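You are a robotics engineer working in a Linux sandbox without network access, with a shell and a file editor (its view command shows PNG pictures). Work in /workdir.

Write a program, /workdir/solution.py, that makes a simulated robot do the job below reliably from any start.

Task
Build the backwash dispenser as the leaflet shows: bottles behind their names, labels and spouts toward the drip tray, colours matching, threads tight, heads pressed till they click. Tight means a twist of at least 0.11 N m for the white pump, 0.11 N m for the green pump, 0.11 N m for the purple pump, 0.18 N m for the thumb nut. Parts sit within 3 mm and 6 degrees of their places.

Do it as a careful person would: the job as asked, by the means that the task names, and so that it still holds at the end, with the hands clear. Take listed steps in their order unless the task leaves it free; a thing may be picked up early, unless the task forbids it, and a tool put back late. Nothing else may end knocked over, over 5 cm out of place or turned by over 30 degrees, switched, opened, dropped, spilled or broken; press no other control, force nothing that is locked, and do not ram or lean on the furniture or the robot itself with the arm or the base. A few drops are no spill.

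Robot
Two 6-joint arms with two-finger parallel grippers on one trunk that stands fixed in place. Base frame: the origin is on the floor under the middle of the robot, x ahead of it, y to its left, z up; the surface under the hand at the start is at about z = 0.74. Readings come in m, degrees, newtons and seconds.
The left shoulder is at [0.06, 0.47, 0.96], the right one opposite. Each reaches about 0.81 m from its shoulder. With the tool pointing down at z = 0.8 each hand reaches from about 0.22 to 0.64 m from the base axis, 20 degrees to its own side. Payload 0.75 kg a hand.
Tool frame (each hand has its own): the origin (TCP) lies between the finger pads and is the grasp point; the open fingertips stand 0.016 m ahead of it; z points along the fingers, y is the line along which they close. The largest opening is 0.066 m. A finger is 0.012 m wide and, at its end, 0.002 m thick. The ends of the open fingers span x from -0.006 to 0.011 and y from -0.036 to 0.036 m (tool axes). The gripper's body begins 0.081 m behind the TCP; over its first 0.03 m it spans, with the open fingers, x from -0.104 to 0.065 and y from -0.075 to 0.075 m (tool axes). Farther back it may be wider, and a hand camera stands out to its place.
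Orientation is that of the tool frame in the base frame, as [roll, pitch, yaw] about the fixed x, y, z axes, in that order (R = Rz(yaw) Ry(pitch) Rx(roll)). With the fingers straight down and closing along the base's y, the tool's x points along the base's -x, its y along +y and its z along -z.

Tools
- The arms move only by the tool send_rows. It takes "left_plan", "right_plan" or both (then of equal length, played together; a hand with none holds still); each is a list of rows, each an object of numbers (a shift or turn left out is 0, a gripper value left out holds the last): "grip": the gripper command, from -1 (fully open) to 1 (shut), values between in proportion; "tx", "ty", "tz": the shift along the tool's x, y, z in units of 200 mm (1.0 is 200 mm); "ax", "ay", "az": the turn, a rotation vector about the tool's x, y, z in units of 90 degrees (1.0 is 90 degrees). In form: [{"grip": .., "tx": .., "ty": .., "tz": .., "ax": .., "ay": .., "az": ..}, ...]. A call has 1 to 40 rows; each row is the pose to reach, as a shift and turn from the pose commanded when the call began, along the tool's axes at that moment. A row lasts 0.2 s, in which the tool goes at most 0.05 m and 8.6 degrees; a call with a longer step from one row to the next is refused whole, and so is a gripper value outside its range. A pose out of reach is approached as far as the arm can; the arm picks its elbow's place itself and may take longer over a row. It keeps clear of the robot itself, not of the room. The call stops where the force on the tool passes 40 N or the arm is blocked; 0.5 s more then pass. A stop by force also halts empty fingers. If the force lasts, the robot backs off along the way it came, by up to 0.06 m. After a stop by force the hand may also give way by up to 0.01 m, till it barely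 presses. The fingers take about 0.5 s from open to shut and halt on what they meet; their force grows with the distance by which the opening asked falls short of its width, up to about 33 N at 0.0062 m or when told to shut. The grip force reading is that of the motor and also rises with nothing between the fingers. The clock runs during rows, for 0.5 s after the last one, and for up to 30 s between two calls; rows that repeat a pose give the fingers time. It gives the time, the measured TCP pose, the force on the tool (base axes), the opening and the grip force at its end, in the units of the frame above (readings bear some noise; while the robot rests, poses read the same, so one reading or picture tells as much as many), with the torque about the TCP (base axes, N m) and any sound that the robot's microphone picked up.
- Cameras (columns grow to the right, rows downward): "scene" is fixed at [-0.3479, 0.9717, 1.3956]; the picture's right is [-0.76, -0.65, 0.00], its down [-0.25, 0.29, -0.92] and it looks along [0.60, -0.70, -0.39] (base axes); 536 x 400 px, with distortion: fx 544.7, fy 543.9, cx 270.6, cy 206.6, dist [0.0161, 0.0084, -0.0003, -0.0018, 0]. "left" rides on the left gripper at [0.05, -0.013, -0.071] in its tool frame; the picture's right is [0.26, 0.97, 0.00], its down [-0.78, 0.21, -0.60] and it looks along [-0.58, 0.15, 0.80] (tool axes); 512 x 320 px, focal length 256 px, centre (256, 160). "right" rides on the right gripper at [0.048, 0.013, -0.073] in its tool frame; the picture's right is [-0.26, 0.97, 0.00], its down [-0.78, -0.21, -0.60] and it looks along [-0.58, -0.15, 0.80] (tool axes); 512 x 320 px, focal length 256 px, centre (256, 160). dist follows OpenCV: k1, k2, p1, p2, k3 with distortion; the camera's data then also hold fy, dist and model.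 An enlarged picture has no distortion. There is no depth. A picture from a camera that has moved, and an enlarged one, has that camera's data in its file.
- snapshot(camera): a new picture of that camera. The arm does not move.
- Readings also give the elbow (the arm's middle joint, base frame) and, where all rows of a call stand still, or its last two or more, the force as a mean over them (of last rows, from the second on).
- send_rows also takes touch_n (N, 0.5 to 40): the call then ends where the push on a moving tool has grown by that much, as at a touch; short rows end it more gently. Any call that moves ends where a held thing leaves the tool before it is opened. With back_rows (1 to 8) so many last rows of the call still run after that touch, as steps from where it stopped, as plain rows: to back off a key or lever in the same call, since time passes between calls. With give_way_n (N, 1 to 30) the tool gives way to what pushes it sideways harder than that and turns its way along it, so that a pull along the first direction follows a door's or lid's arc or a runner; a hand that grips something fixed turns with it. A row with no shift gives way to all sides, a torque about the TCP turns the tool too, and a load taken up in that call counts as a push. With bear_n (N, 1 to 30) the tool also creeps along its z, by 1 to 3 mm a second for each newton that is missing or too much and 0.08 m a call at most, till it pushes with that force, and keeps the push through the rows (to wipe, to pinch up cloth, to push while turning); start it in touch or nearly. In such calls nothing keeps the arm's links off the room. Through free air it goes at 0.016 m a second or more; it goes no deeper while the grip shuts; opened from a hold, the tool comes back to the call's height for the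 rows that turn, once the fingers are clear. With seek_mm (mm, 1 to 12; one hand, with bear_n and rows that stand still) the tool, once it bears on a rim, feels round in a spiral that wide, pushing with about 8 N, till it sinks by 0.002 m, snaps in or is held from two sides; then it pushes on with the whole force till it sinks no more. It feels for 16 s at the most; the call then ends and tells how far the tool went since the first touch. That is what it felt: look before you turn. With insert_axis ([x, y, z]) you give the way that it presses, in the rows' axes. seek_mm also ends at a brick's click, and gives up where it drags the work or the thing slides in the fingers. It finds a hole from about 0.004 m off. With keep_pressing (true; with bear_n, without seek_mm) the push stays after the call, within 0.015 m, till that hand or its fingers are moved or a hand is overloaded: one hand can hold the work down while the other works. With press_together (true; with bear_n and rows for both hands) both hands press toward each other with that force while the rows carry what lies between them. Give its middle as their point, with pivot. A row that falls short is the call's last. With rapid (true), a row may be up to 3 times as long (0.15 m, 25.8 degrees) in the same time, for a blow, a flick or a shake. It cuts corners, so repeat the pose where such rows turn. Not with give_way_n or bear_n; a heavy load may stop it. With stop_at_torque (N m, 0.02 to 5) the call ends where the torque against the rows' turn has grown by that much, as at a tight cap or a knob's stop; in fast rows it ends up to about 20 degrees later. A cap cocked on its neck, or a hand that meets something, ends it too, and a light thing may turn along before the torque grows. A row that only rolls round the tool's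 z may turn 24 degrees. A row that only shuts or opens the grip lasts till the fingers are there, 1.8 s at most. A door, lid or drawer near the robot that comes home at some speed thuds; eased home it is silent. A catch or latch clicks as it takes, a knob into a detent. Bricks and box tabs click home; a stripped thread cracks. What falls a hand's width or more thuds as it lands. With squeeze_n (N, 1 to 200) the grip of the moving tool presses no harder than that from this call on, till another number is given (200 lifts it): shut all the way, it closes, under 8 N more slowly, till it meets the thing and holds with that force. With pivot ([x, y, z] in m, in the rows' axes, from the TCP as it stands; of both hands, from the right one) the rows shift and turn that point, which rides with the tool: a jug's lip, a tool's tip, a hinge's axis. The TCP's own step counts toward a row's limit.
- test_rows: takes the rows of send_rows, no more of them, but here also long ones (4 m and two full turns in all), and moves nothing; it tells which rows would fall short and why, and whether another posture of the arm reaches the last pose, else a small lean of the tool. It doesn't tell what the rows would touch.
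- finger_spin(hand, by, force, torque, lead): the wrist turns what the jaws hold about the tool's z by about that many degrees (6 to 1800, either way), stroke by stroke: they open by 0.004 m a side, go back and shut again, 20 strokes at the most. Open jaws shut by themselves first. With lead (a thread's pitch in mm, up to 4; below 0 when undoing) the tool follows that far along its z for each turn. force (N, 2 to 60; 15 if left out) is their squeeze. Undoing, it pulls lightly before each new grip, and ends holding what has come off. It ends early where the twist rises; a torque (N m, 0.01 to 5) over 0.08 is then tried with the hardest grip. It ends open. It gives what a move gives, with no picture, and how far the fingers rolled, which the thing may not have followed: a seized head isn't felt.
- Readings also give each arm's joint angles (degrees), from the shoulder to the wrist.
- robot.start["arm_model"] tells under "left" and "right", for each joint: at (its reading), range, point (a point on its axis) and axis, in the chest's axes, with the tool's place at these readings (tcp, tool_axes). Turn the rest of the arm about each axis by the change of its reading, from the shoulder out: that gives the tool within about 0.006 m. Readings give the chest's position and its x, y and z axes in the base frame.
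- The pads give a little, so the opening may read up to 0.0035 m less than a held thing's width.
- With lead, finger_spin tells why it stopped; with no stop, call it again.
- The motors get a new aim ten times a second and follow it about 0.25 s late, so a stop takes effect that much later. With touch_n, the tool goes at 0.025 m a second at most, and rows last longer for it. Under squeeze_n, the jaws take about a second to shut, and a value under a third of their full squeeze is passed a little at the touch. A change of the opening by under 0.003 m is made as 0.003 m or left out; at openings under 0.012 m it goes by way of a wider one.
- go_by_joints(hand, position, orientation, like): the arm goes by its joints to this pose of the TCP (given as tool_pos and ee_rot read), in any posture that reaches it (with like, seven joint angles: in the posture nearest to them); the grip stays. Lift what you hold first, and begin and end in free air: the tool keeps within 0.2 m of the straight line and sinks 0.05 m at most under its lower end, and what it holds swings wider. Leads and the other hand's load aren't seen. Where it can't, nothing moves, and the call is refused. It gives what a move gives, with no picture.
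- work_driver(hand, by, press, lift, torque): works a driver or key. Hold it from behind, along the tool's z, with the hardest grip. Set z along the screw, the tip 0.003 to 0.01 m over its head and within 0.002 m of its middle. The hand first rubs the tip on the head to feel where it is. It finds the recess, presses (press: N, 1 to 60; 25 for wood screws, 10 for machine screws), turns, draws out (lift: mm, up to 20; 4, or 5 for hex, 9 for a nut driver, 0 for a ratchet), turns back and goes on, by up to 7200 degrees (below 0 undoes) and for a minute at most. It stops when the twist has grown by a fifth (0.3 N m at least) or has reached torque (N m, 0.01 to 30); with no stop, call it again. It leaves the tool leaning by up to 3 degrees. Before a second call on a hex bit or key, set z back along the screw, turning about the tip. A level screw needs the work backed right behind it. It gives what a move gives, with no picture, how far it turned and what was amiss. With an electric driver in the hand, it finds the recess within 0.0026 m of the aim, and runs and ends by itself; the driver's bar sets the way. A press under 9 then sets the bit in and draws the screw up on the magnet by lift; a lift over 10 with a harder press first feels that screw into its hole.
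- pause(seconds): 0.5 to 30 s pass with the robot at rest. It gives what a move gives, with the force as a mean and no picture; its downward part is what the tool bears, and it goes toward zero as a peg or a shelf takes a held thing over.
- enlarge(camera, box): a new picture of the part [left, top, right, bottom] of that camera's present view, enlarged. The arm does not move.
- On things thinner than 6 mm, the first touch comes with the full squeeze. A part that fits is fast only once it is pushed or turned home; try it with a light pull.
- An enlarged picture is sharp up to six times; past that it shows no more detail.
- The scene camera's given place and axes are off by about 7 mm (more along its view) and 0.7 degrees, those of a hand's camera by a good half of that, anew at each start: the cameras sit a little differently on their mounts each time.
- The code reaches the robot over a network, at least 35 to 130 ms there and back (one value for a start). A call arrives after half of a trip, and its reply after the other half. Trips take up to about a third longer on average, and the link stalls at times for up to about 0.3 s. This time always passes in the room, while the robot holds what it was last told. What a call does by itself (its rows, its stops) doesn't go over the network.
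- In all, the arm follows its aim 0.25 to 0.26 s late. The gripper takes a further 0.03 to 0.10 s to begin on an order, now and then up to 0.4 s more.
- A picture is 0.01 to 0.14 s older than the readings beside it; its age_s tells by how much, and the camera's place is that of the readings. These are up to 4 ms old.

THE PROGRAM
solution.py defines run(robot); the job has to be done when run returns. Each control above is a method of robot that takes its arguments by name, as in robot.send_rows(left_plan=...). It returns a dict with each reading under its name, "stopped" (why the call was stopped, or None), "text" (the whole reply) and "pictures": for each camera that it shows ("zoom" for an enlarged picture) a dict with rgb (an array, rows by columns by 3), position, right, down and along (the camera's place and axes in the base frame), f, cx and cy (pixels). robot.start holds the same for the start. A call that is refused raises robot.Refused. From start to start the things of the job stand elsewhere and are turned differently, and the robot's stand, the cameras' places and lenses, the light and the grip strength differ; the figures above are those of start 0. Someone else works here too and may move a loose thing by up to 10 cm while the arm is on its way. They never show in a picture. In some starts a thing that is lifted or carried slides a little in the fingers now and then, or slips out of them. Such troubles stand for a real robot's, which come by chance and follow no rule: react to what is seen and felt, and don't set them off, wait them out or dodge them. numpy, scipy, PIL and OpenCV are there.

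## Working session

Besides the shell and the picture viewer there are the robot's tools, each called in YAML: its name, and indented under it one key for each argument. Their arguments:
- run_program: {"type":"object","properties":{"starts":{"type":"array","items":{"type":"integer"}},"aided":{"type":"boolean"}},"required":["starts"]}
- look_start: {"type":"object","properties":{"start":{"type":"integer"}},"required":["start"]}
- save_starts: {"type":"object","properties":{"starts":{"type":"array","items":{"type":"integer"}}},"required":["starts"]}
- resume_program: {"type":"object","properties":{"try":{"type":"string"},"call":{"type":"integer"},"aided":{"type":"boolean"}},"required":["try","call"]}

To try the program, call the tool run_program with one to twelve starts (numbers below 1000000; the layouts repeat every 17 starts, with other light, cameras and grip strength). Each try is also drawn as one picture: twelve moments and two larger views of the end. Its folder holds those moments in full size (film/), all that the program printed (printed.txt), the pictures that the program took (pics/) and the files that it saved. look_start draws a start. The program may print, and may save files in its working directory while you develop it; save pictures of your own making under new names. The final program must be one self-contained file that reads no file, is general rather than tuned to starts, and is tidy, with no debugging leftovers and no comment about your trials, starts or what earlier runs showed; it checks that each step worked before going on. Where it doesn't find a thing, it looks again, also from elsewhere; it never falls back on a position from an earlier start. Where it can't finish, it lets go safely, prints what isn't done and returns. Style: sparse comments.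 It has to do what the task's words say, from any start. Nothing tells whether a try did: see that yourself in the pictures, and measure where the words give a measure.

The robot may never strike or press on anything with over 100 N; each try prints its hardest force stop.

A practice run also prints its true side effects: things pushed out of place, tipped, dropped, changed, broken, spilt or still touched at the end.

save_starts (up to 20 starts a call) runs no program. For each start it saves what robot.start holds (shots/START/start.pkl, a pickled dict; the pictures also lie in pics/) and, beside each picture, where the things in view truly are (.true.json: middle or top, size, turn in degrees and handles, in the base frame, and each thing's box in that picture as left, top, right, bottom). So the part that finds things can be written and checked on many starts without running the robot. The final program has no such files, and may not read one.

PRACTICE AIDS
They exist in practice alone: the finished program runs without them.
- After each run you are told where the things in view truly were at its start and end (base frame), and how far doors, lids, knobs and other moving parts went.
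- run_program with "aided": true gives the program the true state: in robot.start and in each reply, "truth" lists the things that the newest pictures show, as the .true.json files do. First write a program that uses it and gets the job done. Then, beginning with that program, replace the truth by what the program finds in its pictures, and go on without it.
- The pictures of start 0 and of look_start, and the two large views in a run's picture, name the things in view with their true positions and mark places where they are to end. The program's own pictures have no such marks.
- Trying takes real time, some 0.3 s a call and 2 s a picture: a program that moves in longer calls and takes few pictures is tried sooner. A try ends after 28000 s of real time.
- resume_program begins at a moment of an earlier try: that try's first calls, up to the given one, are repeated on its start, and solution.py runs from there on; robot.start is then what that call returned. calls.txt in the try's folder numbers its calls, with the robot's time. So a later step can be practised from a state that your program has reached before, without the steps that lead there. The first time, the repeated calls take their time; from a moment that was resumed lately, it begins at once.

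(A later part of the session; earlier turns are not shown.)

```bash
cd /workdir && cat src/h_find.py src/i_hands.py
```

```text
# ---------------------------------------------------------------- finding things

# For each kind: the tint of its bulk, that patch's height, least width and greatest distance from the middle (mm),
# and the step and period of the turns to try.
LOOKS = dict(holder=(WOOD, 105, 18, 90, 6, 180), bottle=(AMBER, 70, 25, 45, 10, 90),
             bar=(WHITE, 22, 20, 130, 3, 180), tray=(DARK, 10, 25, 95, 4, 180), grid=(WHITE | DARK, 12, 20, 95, 4, 180),
             pump=(OWN, 20, 13, 16, 6, 360), head=(OWN, 14, 12, 12, 12, 360), nut=(BRASS, 12, 10, 14, 360, 360))
SMALL = ('pump', 'head', 'nut')
LABELS = dict(white=((-0.04, 0.07), 0.055), green=((-0.29, -0.15), 0.15), purple=((0.13, 0.5), 0.22))


def restings(kind):
    """How a thing lies, with its bulk over the origin."""
    if kind == 'pump':
        return [shift(z=z * MM) @ turn(EY, tilt) @ shift(z=-10 * MM)
                for z, tilt in ((17, 83), (17, 91), (17, 101), (29, 76))]
    return [shift(z=z * MM) for z in ((14, 0) if kind == 'bar' else (0,))]


def looseness(part, mm=4.0, degrees=5.0):
    if part.kind == 'pump':
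        return spread(mm, (degrees, degrees, 0.01))
    return spread((mm, mm, 0.2), (0.1, 0.1, 0.01 if part.kind == 'nut' else degrees))


def overlap(a, b):
    """How deep two bodies reach into each other, in mm."""
    if norm(a.middle - b.middle) > a.shape.radius + b.shape.radius + 0.01:
        return -10.0
    return -min(u.shape.distance(apply(inv(u.T) @ v.T, v.shape.points)).min() for u, v in ((a, b), (b, a))) / MM


def silhouette(pic, bodies):
    mask = np.zeros(pic.size[::-1], np.uint8)
    for body in bodies:
        for hull in body.shape.hulls:
            X = apply(body.T, hull)
            if pic.local(X)[:, 2].max() > 0:
                cv2.fillConvexPoly(mask, cv2.convexHull(np.clip(pic.project(X), -3e4, 3e4).astype(np.int32)), 1)
    return cv2.dilate(mask, np.ones((7, 7))) > 0


class World(Bearings):
    """Knows where the things are; self.things holds those that are found."""

    def __init__(self, robot):
        super().__init__(robot)
        kinds = ['holder', 'bottle', 'bottle', 'bottle', 'tray', 'grid', 'bar', 'nut', 'nut']
        self.parts = [Part(kind, np.eye(4)) for kind in kinds]
        self.parts += [Part(kind, np.eye(4), colour) for colour in reversed(TINTS) for kind in ('pump', 'head')]
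        self.names = Node(np.eye(4), self.stand, SHAPES['names'])
        self.bench, self.rough = self.stand.T, set()

    def all(self, kind, colour=None):
        return [part for part in self.parts if part.kind == kind and colour in (None, part.colour)]

    def missing(self):
        return [part for part in self.parts if part not in self.things]

    def solids(self, part):
        return [b for b in self.things if b is not part and b.kind not in ('leaflet', 'rest')]

    def on_bench(self, X, margin=0.0):
        x, y, _ = np.moveaxis(apply(inv(self.bench), X), -1, 0)
        return (x > margin - 0.27) & (x < 0.36 - margin) & (abs(y) < 0.63 - margin)

    def seeds(self, arm, wide, part):
        """Places where the picture shows enough of the part's colour and no known thing accounts for it."""
        tint, height, width, reach = LOOKS[part.kind][:4]
        beneath = ('stand', 'tray', 'holder') if part.kind in SMALL else ()
        known = [arm.fingers, self.names] + [b for b in self.things if b.kind not in beneath]
        X = wide.lift(np.dstack(np.meshgrid(*map(np.arange, wide.size))), TABLE + height * MM)
        mask = (wide.tints & (tint or TINTS[part.colour]) > 0) & ~silhouette(wide, known) & self.on_bench(X, -0.02)
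        mask &= norm(X - wide.camera.p) < 0.6
        mask = cv2.morphologyEx(mask.astype(np.uint8), cv2.MORPH_CLOSE, np.ones((5, 5)))
        thick = 2 * cv2.distanceTransform(np.pad(mask, 1), cv2.DIST_L2, 3)[1:-1, 1:-1] * wide.local(X)[..., 2] / wide.f
        merit = np.where(thick > width * MM, np.minimum(thick / (width * MM), 2.2) + thick, 0)
        if part.colour == 'white':
            merit *= np.exp(2 * wide.shades[..., 2])
        for _ in range(3):
            if merit.max() > 0:
                seed = X.reshape(-1, 3)[merit.argmax()]
                merit[norm(X - seed) < max(1.3 * reach, 25) * MM] = 0
                yield seed

    def likeness(self, wide, part, fit):
        """How far edges and colours bear a part out; zero if they speak against it."""
        others, X = self.bodies(part), apply(part.T, part.shape.spots)
        shown = wide.shows(X, others)
        tints = wide.at(wide.tints, X)
        colours = (tints & part.tints > 0)[shown].sum() / max(shown.sum(), 1)
        bare = (tints == BARE)[shown].sum() / max(shown.sum(), 1)
        in_view = wide.shows(apply(part.T, part.shape.edges[::4, :3]), others).mean()
        if (fit.score(part) < 0.74 or colours < 0.35 or in_view < 0.5 or bare > (0.3 if part.kind in SMALL else 0.12)
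                or max(overlap(part, b) for b in self.solids(part)) > 8):
            return 0
        if part.kind == 'bar':
            rests = [b for b in self.things if b.kind == 'rest']
            on_rest = all((np.abs(apply(inv(b.T), part.p)[:2]) < (0.03, 0.1)).all() for b in rests)
            if on_rest != (part.p[2] > TABLE + 7 * MM):
                return 0
        return fit.score(part) + 0.3 * colours

    def locate(self, arm, wide, part, poses, reach):
        """Tries the poses, each slid by up to some mm, and keeps the best if the pictures bear it out."""
        others, hand, best = self.bodies(part), arm.hand.rel, (0, part.T)
        found = search(wide, part, poses, reach, others, 2 if part.kind in SMALL else 4, 3)
        found = [T for score, T in found if score > max(0.3, found[0][0] - 0.08)]
        if not found:
            return False
        pics = arm.enlarge(wide, np.vstack([apply(T, part.shape.corners) for T in found])) or [wide]
        if part.kind not in SMALL:
            step = 1.5 * MM / norm(part.shape.corners[:, :2]).max() / DEG
            poses = [T @ turn(EZ, k * step) for T in found for k in range(-4, 5)]
            found = [T for _, T in search(pics[0], part, poses, 9, others, 1.2, 4)]
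        for part.T in found:
            for span in (6, 2.5):
                fit = Fit(pics, [part], {part: looseness(part), arm.hand: spread((1, 1, 2.5), 0.3)}, others, span,
                          {arm.hand: hand})
            best = max(best, (self.likeness(wide, part, fit), part.T), key=lambda b: b[0])
            arm.hand.rel = hand
        part.T = best[1]
        if best[0]:
            whole = wide.shows(apply(part.T, part.shape.spots), [arm.fingers]).all()
            near = norm(wide.camera.p - part.middle) < 0.42
            (self.rough.discard if whole and near and best[0] > 1.05 else self.rough.add)(part)
        return best[0] > 0

    def discover(self, arm, wide):
        failed = set()
        for part in self.missing():
            _, _, _, reach, step, period = LOOKS[part.kind]
            for seed in () if repr(part) in failed else self.seeds(arm, wide, part):
                poses = [flat(*seed[:2], TABLE, yaw) @ T for T in restings(part.kind) for yaw in range(0, period, step)]
                if self.locate(arm, wide, part, poses, reach):
                    self.things.append(part)
                    break
            else:
                failed.add(repr(part))
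        self.read_labels(wide)

    def lose(self, part):
        self.things.remove(part)
        part.attach(None)
        if part.kind == 'bottle':
            part.shape, part.colour, part.faces = SHAPES['bottle'], None, {0, 1, 2, 3}

    def survey(self, near=None):
        """Looks over the bench, from ever new places, till nothing is missing."""
        X = apply(self.bench, [(x, y, 0.015) for x in np.arange(-0.26, 0.3, 0.03) for y in np.arange(-0.6, 0.61, 0.03)])
        weights = np.ones(len(X)) if near is None else 0.004 + np.exp(-(norm((X - near)[:, :2]) / 0.13) ** 2)
        for view in range(32):
            missing = self.missing()
            if not missing or (view > 15 and missing == self.all('holder')):
                self.parts = [part for part in self.parts if part not in missing]
                self.floor = TABLE
                return
            self.floor = TABLE + (0.13 if any(part.shape.hi[2] > 0.1 for part in missing) else 0.06)
            if view in (10, 20):
                for part in [p for p in self.things if p.kind in SMALL and not p.parent and (view > 10 or p in self.rough)]:
                    self.recheck(part)
                weights = np.sqrt(weights)
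            targets = X[self.chance.choice(len(X), 9, p=weights / weights.sum())]
            views = [(self.vantage(arm, X, weights * (0.6 if arm in self.parked else 1), targets,
                                   (0.33 if view < 12 else 0.26,), self.things), arm) for arm in self.arms]
            (_, q), arm = max(views, key=lambda v: v[0][0])
            self.go(arm, q)
            wide = arm.picture()
            self.discover(arm, wide)
            c = wide.local(X)
            seen = arm.sees(c) * np.minimum(0.33 / norm(c), 1) ** 2
            weights *= 1 - seen * np.where(hidden(arm.camera.p, X, self.things), 0.35, 0.8)
        raise Trouble(f'cannot find: {self.missing()}')

    def view(self, part, arms=None):
        """Takes a wide picture from where the part shows best."""
        X = apply(part.T, part.shape.middle + 1.25 * (part.shape.points[::7] - part.shape.middle))
        X[:, 2] = np.maximum(X[:, 2], TABLE + 0.01)
        far = 0.18 + part.shape.radius * 0.8
        targets = part.middle + self.chance.normal(0, (0.02, 0.02, 0), (2, 3))
        views = [(self.vantage(arm, X, 0.85 if arm in self.parked else 1, targets, (far, 1.3 * far), self.solids(part), far,
                               lambda Q, C: np.minimum(0.7 + np.abs(Q - arm.q).max(1) / 100, 1)), arm)
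                 for arm in arms or self.arms]
        (_, q), arm = max(views, key=lambda v: v[0][0])
        self.go(arm, q)
        return arm, arm.picture()

    def recheck(self, part, arms=None):
        arm, wide = self.view(part, arms)
        poses = [about(part.middle, turn(EZ, k * LOOKS[part.kind][4])) @ part.T for k in (-1, 0, 1)]
        if self.locate(arm, wide, part, poses, LOOKS[part.kind][3] * 0.6 + 20 if part in self.rough else 20):
            self.read_labels(wide)
            return True
        self.lose(part)
        self.discover(arm, wide)
        return False

    def inspect(self, part, arms=None):
        """Looks closely at a part that lies on the bench, and for it if it is gone."""
        for _ in range(3):
            if part in self.things and self.recheck(part, arms):
                return
            self.survey(part.middle)

    def label(self, bottle, face):
        """Points on the label if it is on this face, and the way the face looks."""
        F = bottle.T @ turn(EZ, 90 * face)
        return apply(F, np.array([(-27.5, y, z) for z in range(23, 75, 7) for y in range(-10, 11, 5)]) * MM), -F[:3, 0]

    def read_labels(self, wide):
        bottles = [bottle for bottle in self.all('bottle') if bottle in self.things]
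        for bottle in bottles:
            if bottle.shape is SHAPES['labelled']:
                continue
            probe = Node(bottle.T, None, bottle.shape)
            for span in (8, 3):
                fit = Fit([wide], [probe], {probe: spread((5, 5, 1), (0.3, 0.3, 1))}, self.bodies(bottle), span)
            for face in range(4) if fit.score(probe) > 0.6 else ():
                X, normal = self.label(probe, face)
                shown = wide.shows(X, self.bodies(bottle))
                if shown.mean() > 0.4 and unit(wide.camera.p - X.mean(0)) @ normal > 0.22:
                    shades = wide.at(wide.shades, X[shown])
                    r, b, _ = np.median(shades[shades[:, 2] >= np.median(shades[:, 2])], axis=0)
                    for colour, (hue, slack) in LABELS.items():
                        if norm(np.subtract((r, b), hue)) < slack and self.all('bottle', colour) in ([], [bottle]):
                            bottle.colour, bottle.faces, bottle.shape = colour, {face}, SHAPES['labelled']
                    sure = len(bottles) == 3 and norm(wide.camera.p - bottle.middle) < 0.4
                    if r > 0.03 and b < 0.05 and sure and len(bottle.faces) > 1:
                        bottle.faces.discard(face)
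            if len(bottle.faces) == 1:
                bottle.T, bottle.faces = bottle.T @ turn(EZ, 90 * bottle.faces.pop()), {0}
        unread = [bottle for bottle in self.all('bottle') if not bottle.colour]
        if len(unread) == 1:
            unread[0].colour, = set(LABELS) - {bottle.colour for bottle in self.all('bottle')}

    def seek_label(self, bottle):
        """Looks at the faces not yet seen; tells whether the label is known after that."""
        for face in list(bottle.faces) * 2:
            if face in bottle.faces and not (bottle.colour and len(bottle.faces) == 1):
                X, normal = self.label(bottle, face)
                targets = X.mean(0) + self.chance.normal(0, 0.04, (4, 3))
                views = [(self.vantage(arm, X, 1 / len(X), targets, (0.17, 0.22, 0.3), self.things, 0.3,
                                       lambda Q, C: np.clip(unit(C[:, :3, 3] - X.mean(0)) @ normal - 0.25, 0, 0.3)), arm)
                         for arm in self.arms]
                (gain, q), arm = max(views, key=lambda v: v[0][0])
                if gain > 0.005:
                    self.go(arm, q)
                    self.read_labels(arm.picture())
        return bottle.colour and len(bottle.faces) == 1

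    def explore(self):
        self.calibrate()
        self.bench = self.stand.T
        self.bounds = self.stand.p[1] - 0.55, self.stand.p[1] + 0.7
        self.survey()
        outermost = min(apply(part.T, part.shape.corners)[:, 1].min() for part in self.parts)
        self.bounds = min(self.bounds[0], outermost - 0.13), self.bounds[1]
        for part in self.parts:
            if part in self.rough:
                self.inspect(part)
        bar, = self.all('bar')
        self.things.append(Part('rest', flat(*bar.p[:2], TABLE, yaw_of(bar.T))))


# ---------------------------------------------------------------- picking up and putting down

IN_GRIP = spread((2.5, 0.7, 2.5), (2, 5, 2))
IN_ROOM = spread(2, 0.3)


class Handling(World):
    def track(self, arm, part, reach):
        """Measures a part that lies close before the hand."""
        wide, others, home, hand = arm.picture(), self.bodies(part), part.T, arm.hand.rel
        best = 0, home, hand
        for part.T in [home] + [T for _, T in search(wide, part, [home], reach, others, 1.2, 2)]:
            for span in (4, 2):
                fit = Fit([wide], [part], {part: looseness(part), arm.hand: spread((1, 1, 2), 0.25)}, others, span,
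                          {arm.hand: hand})
            X = apply(part.T, part.shape.spots)
            bare = (wide.at(wide.tints, X) == BARE) & wide.shows(X, others)
            doubt = 0.003 * norm(part.p - home[:3, 3]) / MM + bare.mean()
            best = max(best, (fit.score(part) - doubt, part.T, arm.hand.rel), key=lambda b: b[0])
            arm.hand.rel = hand
        self.note = best[0], fit.seen.get(part, 0), twist(inv(home) @ best[1]), twist(inv(hand) @ best[2])
        part.T, arm.hand.rel = best[1:] if best[0] > 0.55 else (home, hand)
        arm.trust_sight()
        return best[0] > 0.55

    def way_out(self, arm, part, T, gap):
        end = self.space(part).way_out(arm, T, gap)[1]
        return 0.05 * unit(EZ - T[:3, 2]) if end is None else end[:3, 3] - T[:3, 3]

    def take(self, part, move):
        """Closes the hand on the part; tells whether the part was there."""
        arm = move.arm
        back = self.way_out(arm, part, part.T @ move.grasp, move.gap)
        self.go(arm, arm.joints(shift(*back) @ part.T @ move.grasp))
        if not self.track(arm, part, 12):
            return False
        arm.slide(shift(*0.45 * back) @ part.T @ move.grasp, gap=move.gap, rest=1)
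        if self.track(arm, part, 4):
            arm.slide(part.T @ move.grasp, 0.15)
            arm.settle(part.T @ move.grasp, margins(1.5, 2), tries=3)
            arm.grip(0)
            if abs(arm.gap + 1 - move.width) < 3.5:
                self.hold(arm, part)
                return True
            arm.grip(move.gap)
        arm.slide(shift(*back) @ part.T @ move.grasp)
        arm.grip(WIDEST)
        return False

    def hold(self, arm, part):
        arm.pinch.rel = shift(PAD * MM, 0, 8 * MM)
        part.attach(arm.pinch)
        arm.held, arm.width = part, arm.gap

    def lift(self, arm, height=0.05):
        arm.slide(shift(z=height) @ arm.hand.T, 0.2)
        return self.measure(arm)

    def measure(self, arm):
        """Finds how the part sits in the fingers; gives how well the picture bears that out."""
        wide, part, home = arm.picture(), arm.held, arm.pinch.rel
        others, best = self.bodies(part), (0, home)

        def guesses():
            yield home
            arm.pinch.rel = home
            poses = [arm.pinch.T @ turn(EY, a) @ part.rel for a in range(-30, 31, 3)]
            for _, T in search(wide, part, poses, 12, others, 1.2, 4, False):
                yield inv(arm.hand.T) @ T @ inv(part.rel)
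        for arm.pinch.rel in guesses():
            for span in (5, 2.5):
                fit = Fit([wide], [part], {arm.pinch: IN_GRIP + spread(2, 0)}, others, span, {arm.pinch: home})
            best = max(best, (fit.score(part), arm.pinch.rel), key=lambda b: b[0])
            if best[0] > 0.82:
                break
        self.note = fit.seen.get(part, 0), twist(inv(home) @ best[1]), np.sqrt(np.diag(fit.cov(arm.pinch)))
        arm.pinch.rel = best[1] if best[0] > 0.55 else home
        return best[0]

    def carrying(self, arm, T):
        """The hand's pose that has its part at T."""
        return T @ inv(arm.held.T) @ arm.hand.T

    def release(self, arm, gap, onto=None):
        part, arm.held = arm.held, None
        part.attach(onto)
        arm.grip(gap, rows=2)
        return part

    def withdraw(self, arm, part):
        arm.slide(shift(*self.way_out(arm, part, arm.hand.T, int(arm.gap))) @ arm.hand.T, 0.3)
        arm.grip(WIDEST)

    def put_down(self, arm, goal, gap):
        self.go(arm, arm.joints(self.carrying(arm, shift(z=0.045) @ goal)), 0.7)
        self.measure(arm)
        arm.slide(self.carrying(arm, shift(z=8 * MM) @ goal))
        arm.slide(self.carrying(arm, shift(z=-4 * MM) @ goal), 0.08, free=False)
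        arm.held.T = shift(z=goal[2, 3] - arm.held.p[2]) @ arm.held.T
        self.withdraw(arm, self.release(arm, gap))

    def assembly(self):
        return [b for b in self.things if self.stand in b.chain()]

    def watch(self, arm, X):
        """Brings the other arm's camera to where it shows the points X and the stand."""
        other, middle = self.other(arm), X.mean(0)
        S = apply(self.stand.T @ shift(z=2 * MM), self.stand.shape.edges[::40, :3])

        def aside(Q, C):
            d = C[:, :3, 3] - middle
            return (d[:, 1] * other.side > 0.1) * np.clip(1.6 - unit(d)[:, 2], 0, 1)
        weights = np.r_[np.full(len(X), 1 / len(X)), np.full(len(S), 0.7 / len(S))]
        q = self.vantage(other, np.r_[X, S], weights, [middle, (middle + self.stand.p) / 2], (0.3, 0.36, 0.45),
                         self.things + [arm.fingers, arm.body], 0.33, aside)[1]
        self.parked = []
        self.travel(other, q)
        wide, hand, best = other.picture(), other.hand.rel, (0, other.hand.rel)
        bodies = self.assembly()
        for reach in (5, 12, 30):
            T = search(wide, self.stand, [self.stand.T], reach, self.bodies(self.stand), 2, 1)[0][1]
            other.hand.rel = self.stand.T @ inv(T) @ hand
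            for span in (6, 3):
                fit = Fit([wide], bodies, {other.hand: spread(4, 0.6)}, self.bodies(), span)
            best = max(best, (fit.score(self.stand), other.hand.rel), key=lambda b: b[0])
            other.hand.rel = hand
            if best[0] > 0.75:
                break
        self.note = best[0], twist(inv(hand) @ best[1])
        other.hand.rel = best[1]
        other.trust_sight()

    def observe(self, arm, focus, loose, reach=4):
        """Fits both hands and the loose nodes to both cameras' pictures, enlarged round each set of points."""
        other = self.other(arm)
        wide = other.picture()
        pics = [arm.picture(), wide] + [pic for X in focus for pic in other.enlarge(wide, X, 5)]
        bodies = self.assembly() + [arm.held] * bool(arm.held)
        free = {arm.hand: IN_ROOM, other.hand: spread(1, 0.15), **loose}
        fit = Fit(pics, bodies, free, self.bodies(), reach)
        for each in self.arms:
            each.trust_sight()
        return fit
```

```bash
cd /workdir && cat src/j_clear.py src/k_job.py exp/dev.py exp/spies.py exp/e12.py
```

```text
# ---------------------------------------------------------------- fetching parts

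SLOT = dict(white=PITCH, green=0, purple=-PITCH)
RISE = dict(tray=0.035, grid=0.04, bottle=0.06, bar=0.045, nut=0.04, pump=0.125, head=0.035)
COLLAR_Z, HEAD_Z = 119.0, 28.0


def dispenser_shape(s):
    s.box(pm(26, ROW), pm(144), (0, 170))


def footprint(body, T):
    """The room that a body takes up as it is lifted."""
    return [Node(shift(z=z * MM) @ T, None, body.shape) for z in range(6, 45, 6)]


class Fetching(Handling):
    holder_home = None

    def place(self, part):
        """Where the part belongs."""
        y = SLOT.get(part.colour, 0)
        if part.kind == 'nut':
            y = POST if part is self.all('nut')[0] else -POST
        x, z = dict(tray=(TRAY_X, PLATE), grid=(TRAY_X, PLATE + 4), bottle=(ROW, PLATE), bar=(ROW, BAR_Z),
                    nut=(ROW, BAR_Z + 8), pump=(ROW, COLLAR_Z), head=(ROW, COLLAR_Z + HEAD_Z))[part.kind]
        return self.stand.T @ shift(x * MM, y * MM, z * MM)

    def goals(self, part):
        step = dict(bottle=360, head=360, nut=10, pump=10).get(part.kind, 180)
        return [self.place(part) @ turn(EZ, yaw) for yaw in range(0, 360, step)]

    def loose(self):
        return [part for part in self.parts if part in self.things and not part.parent]

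    def stops(self, part, avoid):
        """Free places on the table for the part, and what speaks against each."""
        space, lying = Space([b for b in self.things if b is not part] + list(avoid), self.bounds), np.eye(4)
        if part.kind == 'pump':
            axis = part.T[:3, 2]
            level = apply(turn(EZ, heading(axis)) @ turn(EY, 86), EZ)
            lying = shift(z=16.7 * MM) @ align(axis, level) @ frame(part.T) @ shift(z=-10 * MM)
        poses, costs = [], []
        for x, y in itertools.product(np.arange(-0.22, 0, 0.035), np.sinh(np.arange(-7, 8) * 0.25) * 0.16):
            for yaw in range(0, 1 if part.kind == 'nut' else 360, 30):
                T = self.bench @ flat(x, y, 0, yaw) @ lying
                C = apply(T, part.shape.corners)
                base = C[part.shape.corners[:, 2] >= 0]
                if self.on_bench(base, 0.015).all() and C[:, 0].min() > 0.21:
                    room = space.room(part.shape, T, 0.05)[0]
                    if room > 12:
                        poses.append(T)
                        costs.append(((50 - room) / 30) ** 2 + (not self.on_bench(base, 0.045).all()))
        return poses, np.array(costs)

    def plan(self, part, avoid=None):
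        """The next move for a part; with bodies to avoid, it is one to a place on the table."""
        planner, goals, rise = Planner(self.arms, part, self.space(part)), self.goals(part), RISE[part.kind]
        move = planner.direct(part.T, goals, rise) if avoid is None else None
        if not move or move.cost > 5:
            stops, costs = self.stops(part, avoid or ())
            limit = move.cost - 2.5 if move else np.inf
            move = stops and planner.relay(part.T, stops, costs, goals, rise, limit) or move
        return move

    def access(self, part, without=(), extra=()):
        bodies = [b for b in self.things if b is not part and b not in without] + list(extra)
        return Planner(self.arms, part, Space(bodies, self.bounds)).easiest([part.T])

    def in_the_way(self, part, spare):
        """The loose things that keep the hand from the part, and the room that it needs."""
        near = [b for b in self.loose() if b not in (part, spare) and norm(b.middle - part.middle) < 0.28]
        above = [b for b in near if b.kind == 'pump' and part.kind != 'holder'
                 and max(overlap(b, f) for f in footprint(part, part.T)) > 0]
        least, hand = self.access(part, near)
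        if not hand:
            raise Trouble(f'the {part} is out of reach')
        if self.access(part, above)[0] < least + 4:
            near = above
        for b in sorted(near, key=lambda b: -b.shape.radius):
            if b not in above and self.access(part, [c for c in near if c is not b])[0] < least + 4:
                near = [c for c in near if c is not b]
        hand = self.access(part, near)[1]
        return near, [Node(shift(z=-z) @ hand.T, None, hand.shape) for z in (0, 0.02)]

    def uncover(self, part, avoid=(), depth=0, spare=None):
        blockers, room = self.in_the_way(part, spare) if depth < 3 else ([], [])
        for b in sorted(blockers, key=lambda b: b.kind == 'holder'):
            if b.kind == 'holder':
                self.shift_holder(b, part, [*avoid, *room], depth)
            else:
                self.set_aside(b, [*avoid, *room], depth + 1)

    def shift_holder(self, holder, part, avoid, depth):
        """Slides the holder along its length till the part can be reached."""
        best = np.inf, None
        for side in (-1, 1):
            swept = []
            for distance in np.arange(0.02, 0.3, 0.02):
                swept.append(Node(holder.T @ shift(y=side * distance), None, holder.shape))
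                hit = [b for b in self.things if b not in (holder, part) and max(overlap(b, s) for s in swept) > -5]
                if any(b.kind not in SMALL or b.parent for b in hit) or not self.on_bench(swept[-1].p, 0.065):
                    break
                cost = self.access(part, self.loose(), swept[-1:])[0] + 2 * len(hit) + 5 * distance
                best = min(best, (cost, list(swept), hit), key=lambda b: b[0])
        if best[0] == np.inf:
            raise Trouble(f'the holder cannot be got away from the {part}')
        _, swept, hit = best
        for b in hit:
            if self.access(b, [c for c in self.loose() if c is not holder])[0] < 20:
                self.set_aside(b, [*avoid, *swept], depth + 1)
        if self.holder_home is None:
            self.holder_home = holder.T
        self.uncover(holder, [*avoid, *swept], depth + 1, part)
        touched = [b for b in self.loose() if b is not holder and max(overlap(b, s) for s in swept) > -10]
        self.drag(holder, swept[-1].T)
        for b in touched:
            self.inspect(b)

    def drag(self, holder, goal):
        for _ in range(4):
            planner = Planner(self.arms, holder, self.space(holder))
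            ways = ([between(holder.T, goal, share * s) for s in (1, 0.75, 0.5, 0.25)] for share in (1, 0.7, 0.4))
            move = next(filter(None, (planner.along(holder.T, way) for way in ways)), None)
            if not move:
                raise Trouble('the holder cannot be slid')
            arm = move.arm
            if self.take(holder, move):
                target, lag = self.carrying(arm, move.goal), np.zeros(3)
                for _ in range(4):
                    if arm.slide(shift(*lag) @ target, 0.2, free=False) or norm((holder.p - move.goal[:3, 3])[:2]) < 0.008:
                        break
                    lag[:2] = np.clip(lag[:2] + (move.goal[:3, 3] - holder.p)[:2], -0.03, 0.03)
                arm.relax()
                self.withdraw(arm, self.release(arm, move.gap))
                holder.T = flat(*holder.p[:2], TABLE, yaw_of(holder.T))
            self.inspect(holder)
            if norm(holder.p - goal[:3, 3]) < 0.022:
                return

    def fetch(self, part, avoid=None, depth=0):
        """Lifts the part for its next move, which it returns."""
        for _ in range(5):
            if part not in self.things:
                self.survey(part.middle)
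            if part in self.rough:
                self.inspect(part)
            if part.kind == 'bottle' and not self.seek_label(part):
                part.T, part.faces, avoid = part.T @ turn(EZ, 90 * min(part.faces)), {0, 1, 2, 3}, avoid or ()
            self.uncover(part, avoid or (), depth)
            move = self.plan(part, avoid)
            if move and self.take(part, move):
                self.lift(move.arm)
                return move
            self.rough.add(part)
        raise Trouble(f'the {part} cannot be picked up')

    def set_aside(self, part, avoid, depth=0):
        move = self.fetch(part, avoid, depth)
        self.put_down(move.arm, move.goal, move.gap)

    def bring(self, part):
        """Gets the part into the hand that is to fit it."""
        for _ in range(5):
            move = self.fetch(part)
            if not move.then:
                return move
            self.put_down(move.arm, move.goal, move.gap)
        raise Trouble(f'no grasp takes the {part} to its place')

    def clear_stand(self):
        """Moves what lies on the stand or would be shut in behind the dispenser."""
        dispenser = Node(self.stand.T, None, built(dispenser_shape))
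        for part in self.loose():
            if part.kind in SMALL and (overlap(part, self.stand) > -3 or self.access(part, self.loose(), [dispenser])[0]
                                       > self.access(part, self.loose())[0] + 2):
                self.set_aside(part, [dispenser])


# ---------------------------------------------------------------- the job

# How far over its seat a part enters (mm), and how nearly level and square it has to be (degrees about x, y, z).
ENTRY = dict(tray=(6.3, 4.6, (0.6, 1.2, 0.4)), grid=(14, 8, (0.7, 1.5, 0.3)), bottle=(9.5, 4.5, (1, 1, 1)),
             bar=(28, 8, (0.5, 1.2, 0.2)), nut=(12, 10, (1, 1, 5)))


class Job(Fetching):
    def off(self, part, goal):
        """How far the part is from a pose, in that pose's axes, in mm and degrees."""
        return twist(inv(goal) @ part.T) / np.repeat([MM, DEG], 3)

    def sight(self, arm, part, goal, reach=3):
        X = np.r_[apply(part.T, part.shape.corners), apply(goal, part.shape.corners * (1.3, 1.1, 0.1))]
        return self.observe(arm, [X], {arm.pinch: IN_GRIP} if arm.held else {part: spread(2, 2)}, reach)

    def hover(self, arm, part, goal):
        self.go(arm, arm.joints(self.carrying(arm, shift(z=RISE[part.kind]) @ goal)), 0.7)
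        self.measure(arm)
        self.watch(arm, np.vstack([apply(T, part.shape.corners * (1.2, 1.1, 1)) for T in (part.T, shift(z=0.02) @ goal)]))
        self.sight(arm, part, goal, 7)

    def enter(self, arm, part, goal):
        """Lowers the held part past the rim of its seat."""
        entry, inside, degrees = ENTRY[part.kind]
        scale = margins((0.7, 0.7, 2), degrees)

        def over(height):
            return self.carrying(arm, shift(z=height * MM) @ goal)
        for attempt in range(6):
            arm.slide(over(entry + 9), 0.12)
            self.sight(arm, part, goal)
            point = (inv(arm.hand.T) @ part.T)[:3, 3]
            for radius in (1.6, 2.2 + 0.3 * attempt):
                if not arm.sink(over(0), scale, point) and self.off(part, goal)[2] > inside:
                    arm.wiggle(over(0), point, 3, radius, 0.4)
            self.sight(arm, part, goal)
            if self.off(part, goal)[2] < inside:
                return True
            arm.slide(over(entry + 16), 0.12)
        return False

    def install(self, part):
        move = self.bring(part)
        arm = move.arm
        self.hover(arm, part, move.goal)
        if not self.enter(arm, part, move.goal):
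            raise Trouble(f'the {part} does not go in')
        arm.relax()
        self.release(arm, move.gap, self.stand)
        self.withdraw(arm, part)
        self.sight(arm, part, move.goal)

    def arc(self, arm, H, axis, gap, space, limit=6):
        """The turns about an upright axis, from the most clockwise on, that the hand can make from H."""
        turns = np.arange(-120, 121, 5)
        poses = [about(axis, turn(EZ, a)) @ H for a in turns]
        Q = arm.joints(poses)
        ends = []
        for step in (-1, 1):
            k = len(turns) // 2
            while (0 <= k + step < len(turns) and strain(Q[k + step]) < limit and np.abs(Q[k + step] - Q[k]).max() < 20
                   and space.hand_room(arm, poses[k + step], gap) > 2.5):
                k += step
            ends.append(turns[k])
        return ends

    def swing(self, arm, H, axis, start, end, sink=0.0, speed=1.0, **options):
        s = np.linspace(0, 1, int(abs(end - start) / 4) + 2)[1:]
        poses = [shift(z=-sink * k) @ about(axis, turn(EZ, start + k * (end - start))) @ H for k in s]
        return arm.follow(arm.joints(poses), speed, **options)


# ======================================================================== DEV HARNESS
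import pickle, sys, time, traceback, os
np.set_printoptions(precision=2, suppress=True, linewidth=200)
cv2.setNumThreads(1)
class D: f = None; n = 0; truth = {}; calls = []; w = None; t0 = 0; save = True; edges = False
def log(*a):
    if D.f is None: D.f = open('out.txt', 'w', buffering=1)
    print('[%d]' % D.n, *a, file=D.f)
def ps(T): return '%s yaw %.1f tilt %.1f' % ((T[:3, 3] / MM).round(1), yaw_of(T), tilt_of(T))
def tw(d): return '%s mm %s deg' % ((d[:3] / MM).round(2), (d[3:] / DEG).round(2))
def kind_of(name):
    for k in ('holder', 'head', 'pump', 'stand', 'bottle', 'tray', 'grid', 'nut'):
        if k in name: return k
    return 'bar' if name == 'locking bar' else None
def colour_of(name):
    return dict(white='white', green='green', purple='purple', shampoo='white', conditioner='green', toner='purple').get(name.split()[0])
def true_pose(t):
    k = kind_of(t['name']); T = flat(*t['centre'][:2], t['foot_top_z'][0], t['yaw'] + 90)
    return T @ shift(0.0165) if k == 'head' else T
def note_truth(L):
    for t in L or []:
        key = t['name']
        if 'nut' in key:
            old = [k for k in D.truth if 'nut' in k and norm(np.subtract(D.truth[k]['centre'], t['centre'])) < 0.02]
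            key = old[0] if old else 'thumb nut %d' % len(D.truth)
        D.truth[key] = dict(t, n=D.n)
_call = Link.call
def call(self, name, **a):
    D.n += 1
    cmd = {arm.name: [arm.ik(arm.command @ untwist(np.array([r.get(k, 0) for k in ('tx', 'ty', 'tz', 'ax', 'ay', 'az')]) * np.repeat([0.2, np.pi / 2], 3))) for r in a[arm.name + '_plan']] for arm in self.arms if arm.name + '_plan' in a}
    r = _call(self, name, **a)
    note_truth(r.get('truth'))
    D.calls.append(dict(n=D.n, name=name, cmd=cmd, q={arm.name: arm.q for arm in self.arms}, opt={k: (len(v) if 'plan' in k else v) for k, v in a.items()}, **{k: v for k, v in r.items() if k not in ('pictures', 'truth')}))
    if r.get('stopped') or r.get('sound'): log('   *', name, r.get('stopped'), r.get('sound'))
    return r
Link.call = call
def state():
    return [(b.kind, b.colour, b.T) for b in D.w.things]
_picture = Arm.picture
def picture(self, box=None):
    p = _picture(self, box); p.n = D.n
    if D.save:
        pickle.dump(dict(jpg=cv2.imencode('.jpg', p.rgb[..., ::-1], [cv2.IMWRITE_JPEG_QUALITY, 97, cv2.IMWRITE_JPEG_SAMPLING_FACTOR, cv2.IMWRITE_JPEG_SAMPLING_FACTOR_444])[1], f=p.f, cx=p.centre[0] + .5, cy=p.centre[1] + .5, box=box,
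            arm=self.name, q=self.q, gap=self.gap, H=self.hand.T, mount=self.camera.rel, things=state(), truth=self.link.reading.get('truth'),
            held=self.held and D.w.things.index(self.held)), open('p%05d%s.pkl' % (D.n, 'w' if box is None else 'z'), 'wb'))
    return p
Arm.picture = picture
def spy(cls, name, show=lambda r, *a, **k: r):
    f = getattr(cls, name)
    def g(*a, **k):
        r = f(*a, **k); log(name, show(r, *a, **k)); return r
    setattr(cls, name, g)
def guarded(main):
    def run(robot):
        D.t0 = time.time(); note_truth(robot.start.get('truth'))
        try: main(robot)
        except Exception: log(traceback.format_exc()); print(traceback.format_exc().splitlines()[-1])
        log('end: real %.0f s, cpu %.0f s, clock %s' % (time.time() - D.t0, time.process_time(), D.calls and D.calls[-1].get('clock')))
        pickle.dump(dict(calls=D.calls, truth=D.truth), open('log.pkl', 'wb'))
    return run
def checkpoint(w):
    """state to go on from with resume_program (call number in the file name)"""
    nodes = w.things + [p for p in w.parts if p not in w.things]
    def ref(n): return None if n is None else nodes.index(n) if n in nodes else 'left' if n is w.arms[0].pinch else 'right'
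    S = dict(nodes=[(b.kind, b.shape is SHAPES['labelled'], ref(b.parent), {k: v for k, v in vars(b).items() if k not in ('shape', 'parent')}) for b in nodes],
             things=len(w.things), parts=[nodes.index(p) for p in w.parts], world={k: getattr(w, k) for k in ('bench', 'bounds', 'floor')}, truth=D.truth, n=D.n,
             pinch=[a.pinch.rel for a in w.arms], extra={k: getattr(w, k) for k in ('holder_home',) if hasattr(w, k)}, parked=[a.name for a in w.parked], reading={k: v for k, v in w.link.reading.items() if k not in ('pictures', 'truth')},
             arms=[(ref(a.held), a.camera.rel, {k: v for k, v in vars(a).items() if k not in ('link', 'held') and not isinstance(v, Node)}) for a in w.arms])
    pickle.dump(S, open('state%05d.pkl' % D.n, 'wb')); log('checkpoint', D.n)
def restore(cls, robot, file=None):
    fresh = file is None
    if fresh: file = '/workdir/states/%s.pkl' % os.getcwd().split('start')[-1]
    S = pickle.load(open(file, 'rb'))
    class R:
        start = dict(S['reading'], pictures=pickle.load(open('/workdir/shots/0/start.pkl', 'rb'))['pictures'])
        def __getattr__(self, k): return getattr(robot, k)
    w = D.w = cls(robot if fresh else R()); nodes = [Part(k[0], np.eye(4)) for k in S['nodes']]
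    def deref(r): return None if r is None else nodes[r] if isinstance(r, int) else w.arms[r == 'right'].pinch
    for b, (kind, lab, parent, v) in zip(nodes, S['nodes']):
        vars(b).update(v); b.parent = deref(parent)
        if lab: b.shape = SHAPES['labelled']
    w.things, w.parts = nodes[:S['things']], [nodes[i] for i in S['parts']]; w.stand, w.leaflet = nodes[:2]; w.names.parent = w.stand
    vars(w).update(S['world']); w.parked = [a for a in w.arms if a.name in S['parked']]; D.truth, D.n = S['truth'], S['n']
    vars(w).update(S.get('extra', {}))
    for a, T in zip(w.arms, S.get('pinch', [])): a.pinch.rel = T
    for a, (held, mount, v) in zip(w.arms, S['arms']):
        if fresh: v = {k: v[k] for k in ('errors', 'casts', 'view', 'bias')}; w.parked = []; D.n = 0
        vars(a).update(v); a.camera.rel = mount; a.held = deref(held); a.update()
    for a in w.arms if fresh else (): w.travel(a, w.parking(a)); a.reset(a.q); w.parked = list(w.arms)
    return w
spy(Handling, 'track', lambda r, w, arm, part, *a: (bool(r), part, '%.2f %.0f' % w.note[:2], tw(w.note[2]), tw(w.note[3])))
spy(Handling, 'measure', lambda r, w, arm: ('%.2f %.0f' % (r, w.note[0]), tw(w.note[1]), 'sd', tw(w.note[2]), 'gap %.1f' % arm.gap, arm.force))
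spy(Handling, 'watch', lambda r, w, arm, X: ('%.2f' % w.note[0], tw(w.note[1])))
spy(Handling, 'take', lambda r, w, p, m: (r, p, 'gap %.1f of %.1f' % (m.arm.gap, m.width), tw(twist(inv(p.T @ m.grasp) @ m.arm.hand.T))))
spy(Fetching, 'plan', lambda m, w, p, *a: m and '==== %s %s cost %.1f %s grasp %s lean %.0f/%.0f q %s %s' % (p, m.arm, m.cost, 'relay' if m.then else 'direct', ps(m.grasp), 180 - tilt_of(p.T @ m.grasp), 180 - tilt_of(m.goal @ m.grasp), m.arm.joints(p.T @ m.grasp).round(), m.arm.joints(m.goal @ m.grasp).round()))
spy(World, 'discover', lambda r, w, arm, wide: (arm, wide.n, w.missing()))
spy(World, 'recheck', lambda r, w, part, *a: (r, part, part in w.rough, ps(part.T)))
spy(Fetching, 'drag', lambda r, w, h, goal: (ps(h.T), ps(goal)))
def true_off(part):
    """truth of the part in the true stand's axes"""
    T = [t for t in D.truth.values() if kind_of(t['name']) == part.kind and part.colour in (None, colour_of(t['name'])) and t['n'] > D.n - 5]
    if not T or 'dispenser stand' not in D.truth: return ''
    t = min(T, key=lambda t: norm(t['centre'] - part.middle)); S = D.truth['dispenser stand']
    P = frame(D.w.stand.T, (*S['centre'][:2], TABLE)) @ inv(D.w.stand.T) @ part.T
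    return 'err %s tilt %s' % (((apply(P, part.shape.middle) - t['centre']) / MM).round(1), t['tilt'])
spy(Job, 'sight', lambda f, w, arm, part, goal, *a: '%s sc %.2f/%.0f stand %.2f F %s %s' % (w.off(part, goal), f.score(part), f.seen.get(part, 0), f.score(w.stand), arm.force, true_off(part)))
_edge = Arm.edge
def edge(self, T, scale, point):
    r = _edge(self, T, scale, point); m = -self.miss(getattr(self, 'final', T), point)
    D.edges and log('   e', (m / margins(1, 1)).round(1), self.taut[:3].round(1), self.force)
    return r
Arm.edge = edge
_sink = Arm.sink
def sink(self, T, *a, **k):
    self.final = T; r = _sink(self, T, *a, **k); del self.final; log('sink', r, (-self.miss(T, a[1]) / margins(1, 1)).round(1), self.force); return r
Arm.sink = sink
spy(Arm, 'wiggle', lambda r, a, T, point, *b, **k: ((-a.miss(T, point) / margins(1, 1)).round(1), a.force))
def START(): return int(os.getcwd().split('start')[-1])
def truth_of(part):
    T = [t for t in D.w.link.reading.get('truth') or [] if kind_of(t['name']) == part.kind]
    t = min(T, key=lambda t: norm(t['centre'] - part.middle)) if T else None
    return t and (t['centre'], t['foot_top_z'], t['yaw'], t['tilt'])
@guarded
def run(robot):
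    w = restore(Job, robot)
    if START() in (35, 37):
        w.clear_stand()
        for kind in ('tray', 'grid', 'bottle', 'bar'):
            for p in w.all(kind):
                w.install(p); checkpoint(w)
        return
    part = min(w.all('nut'), key=lambda p: p.p[0]); D.edges = True
    move = w.bring(part); arm, goal = move.arm, move.goal
    w.hover(arm, part, goal); w.extra = goal; checkpoint(w)
    log('enter', w.enter(arm, part, goal), truth_of(part))
    checkpoint(w)
```

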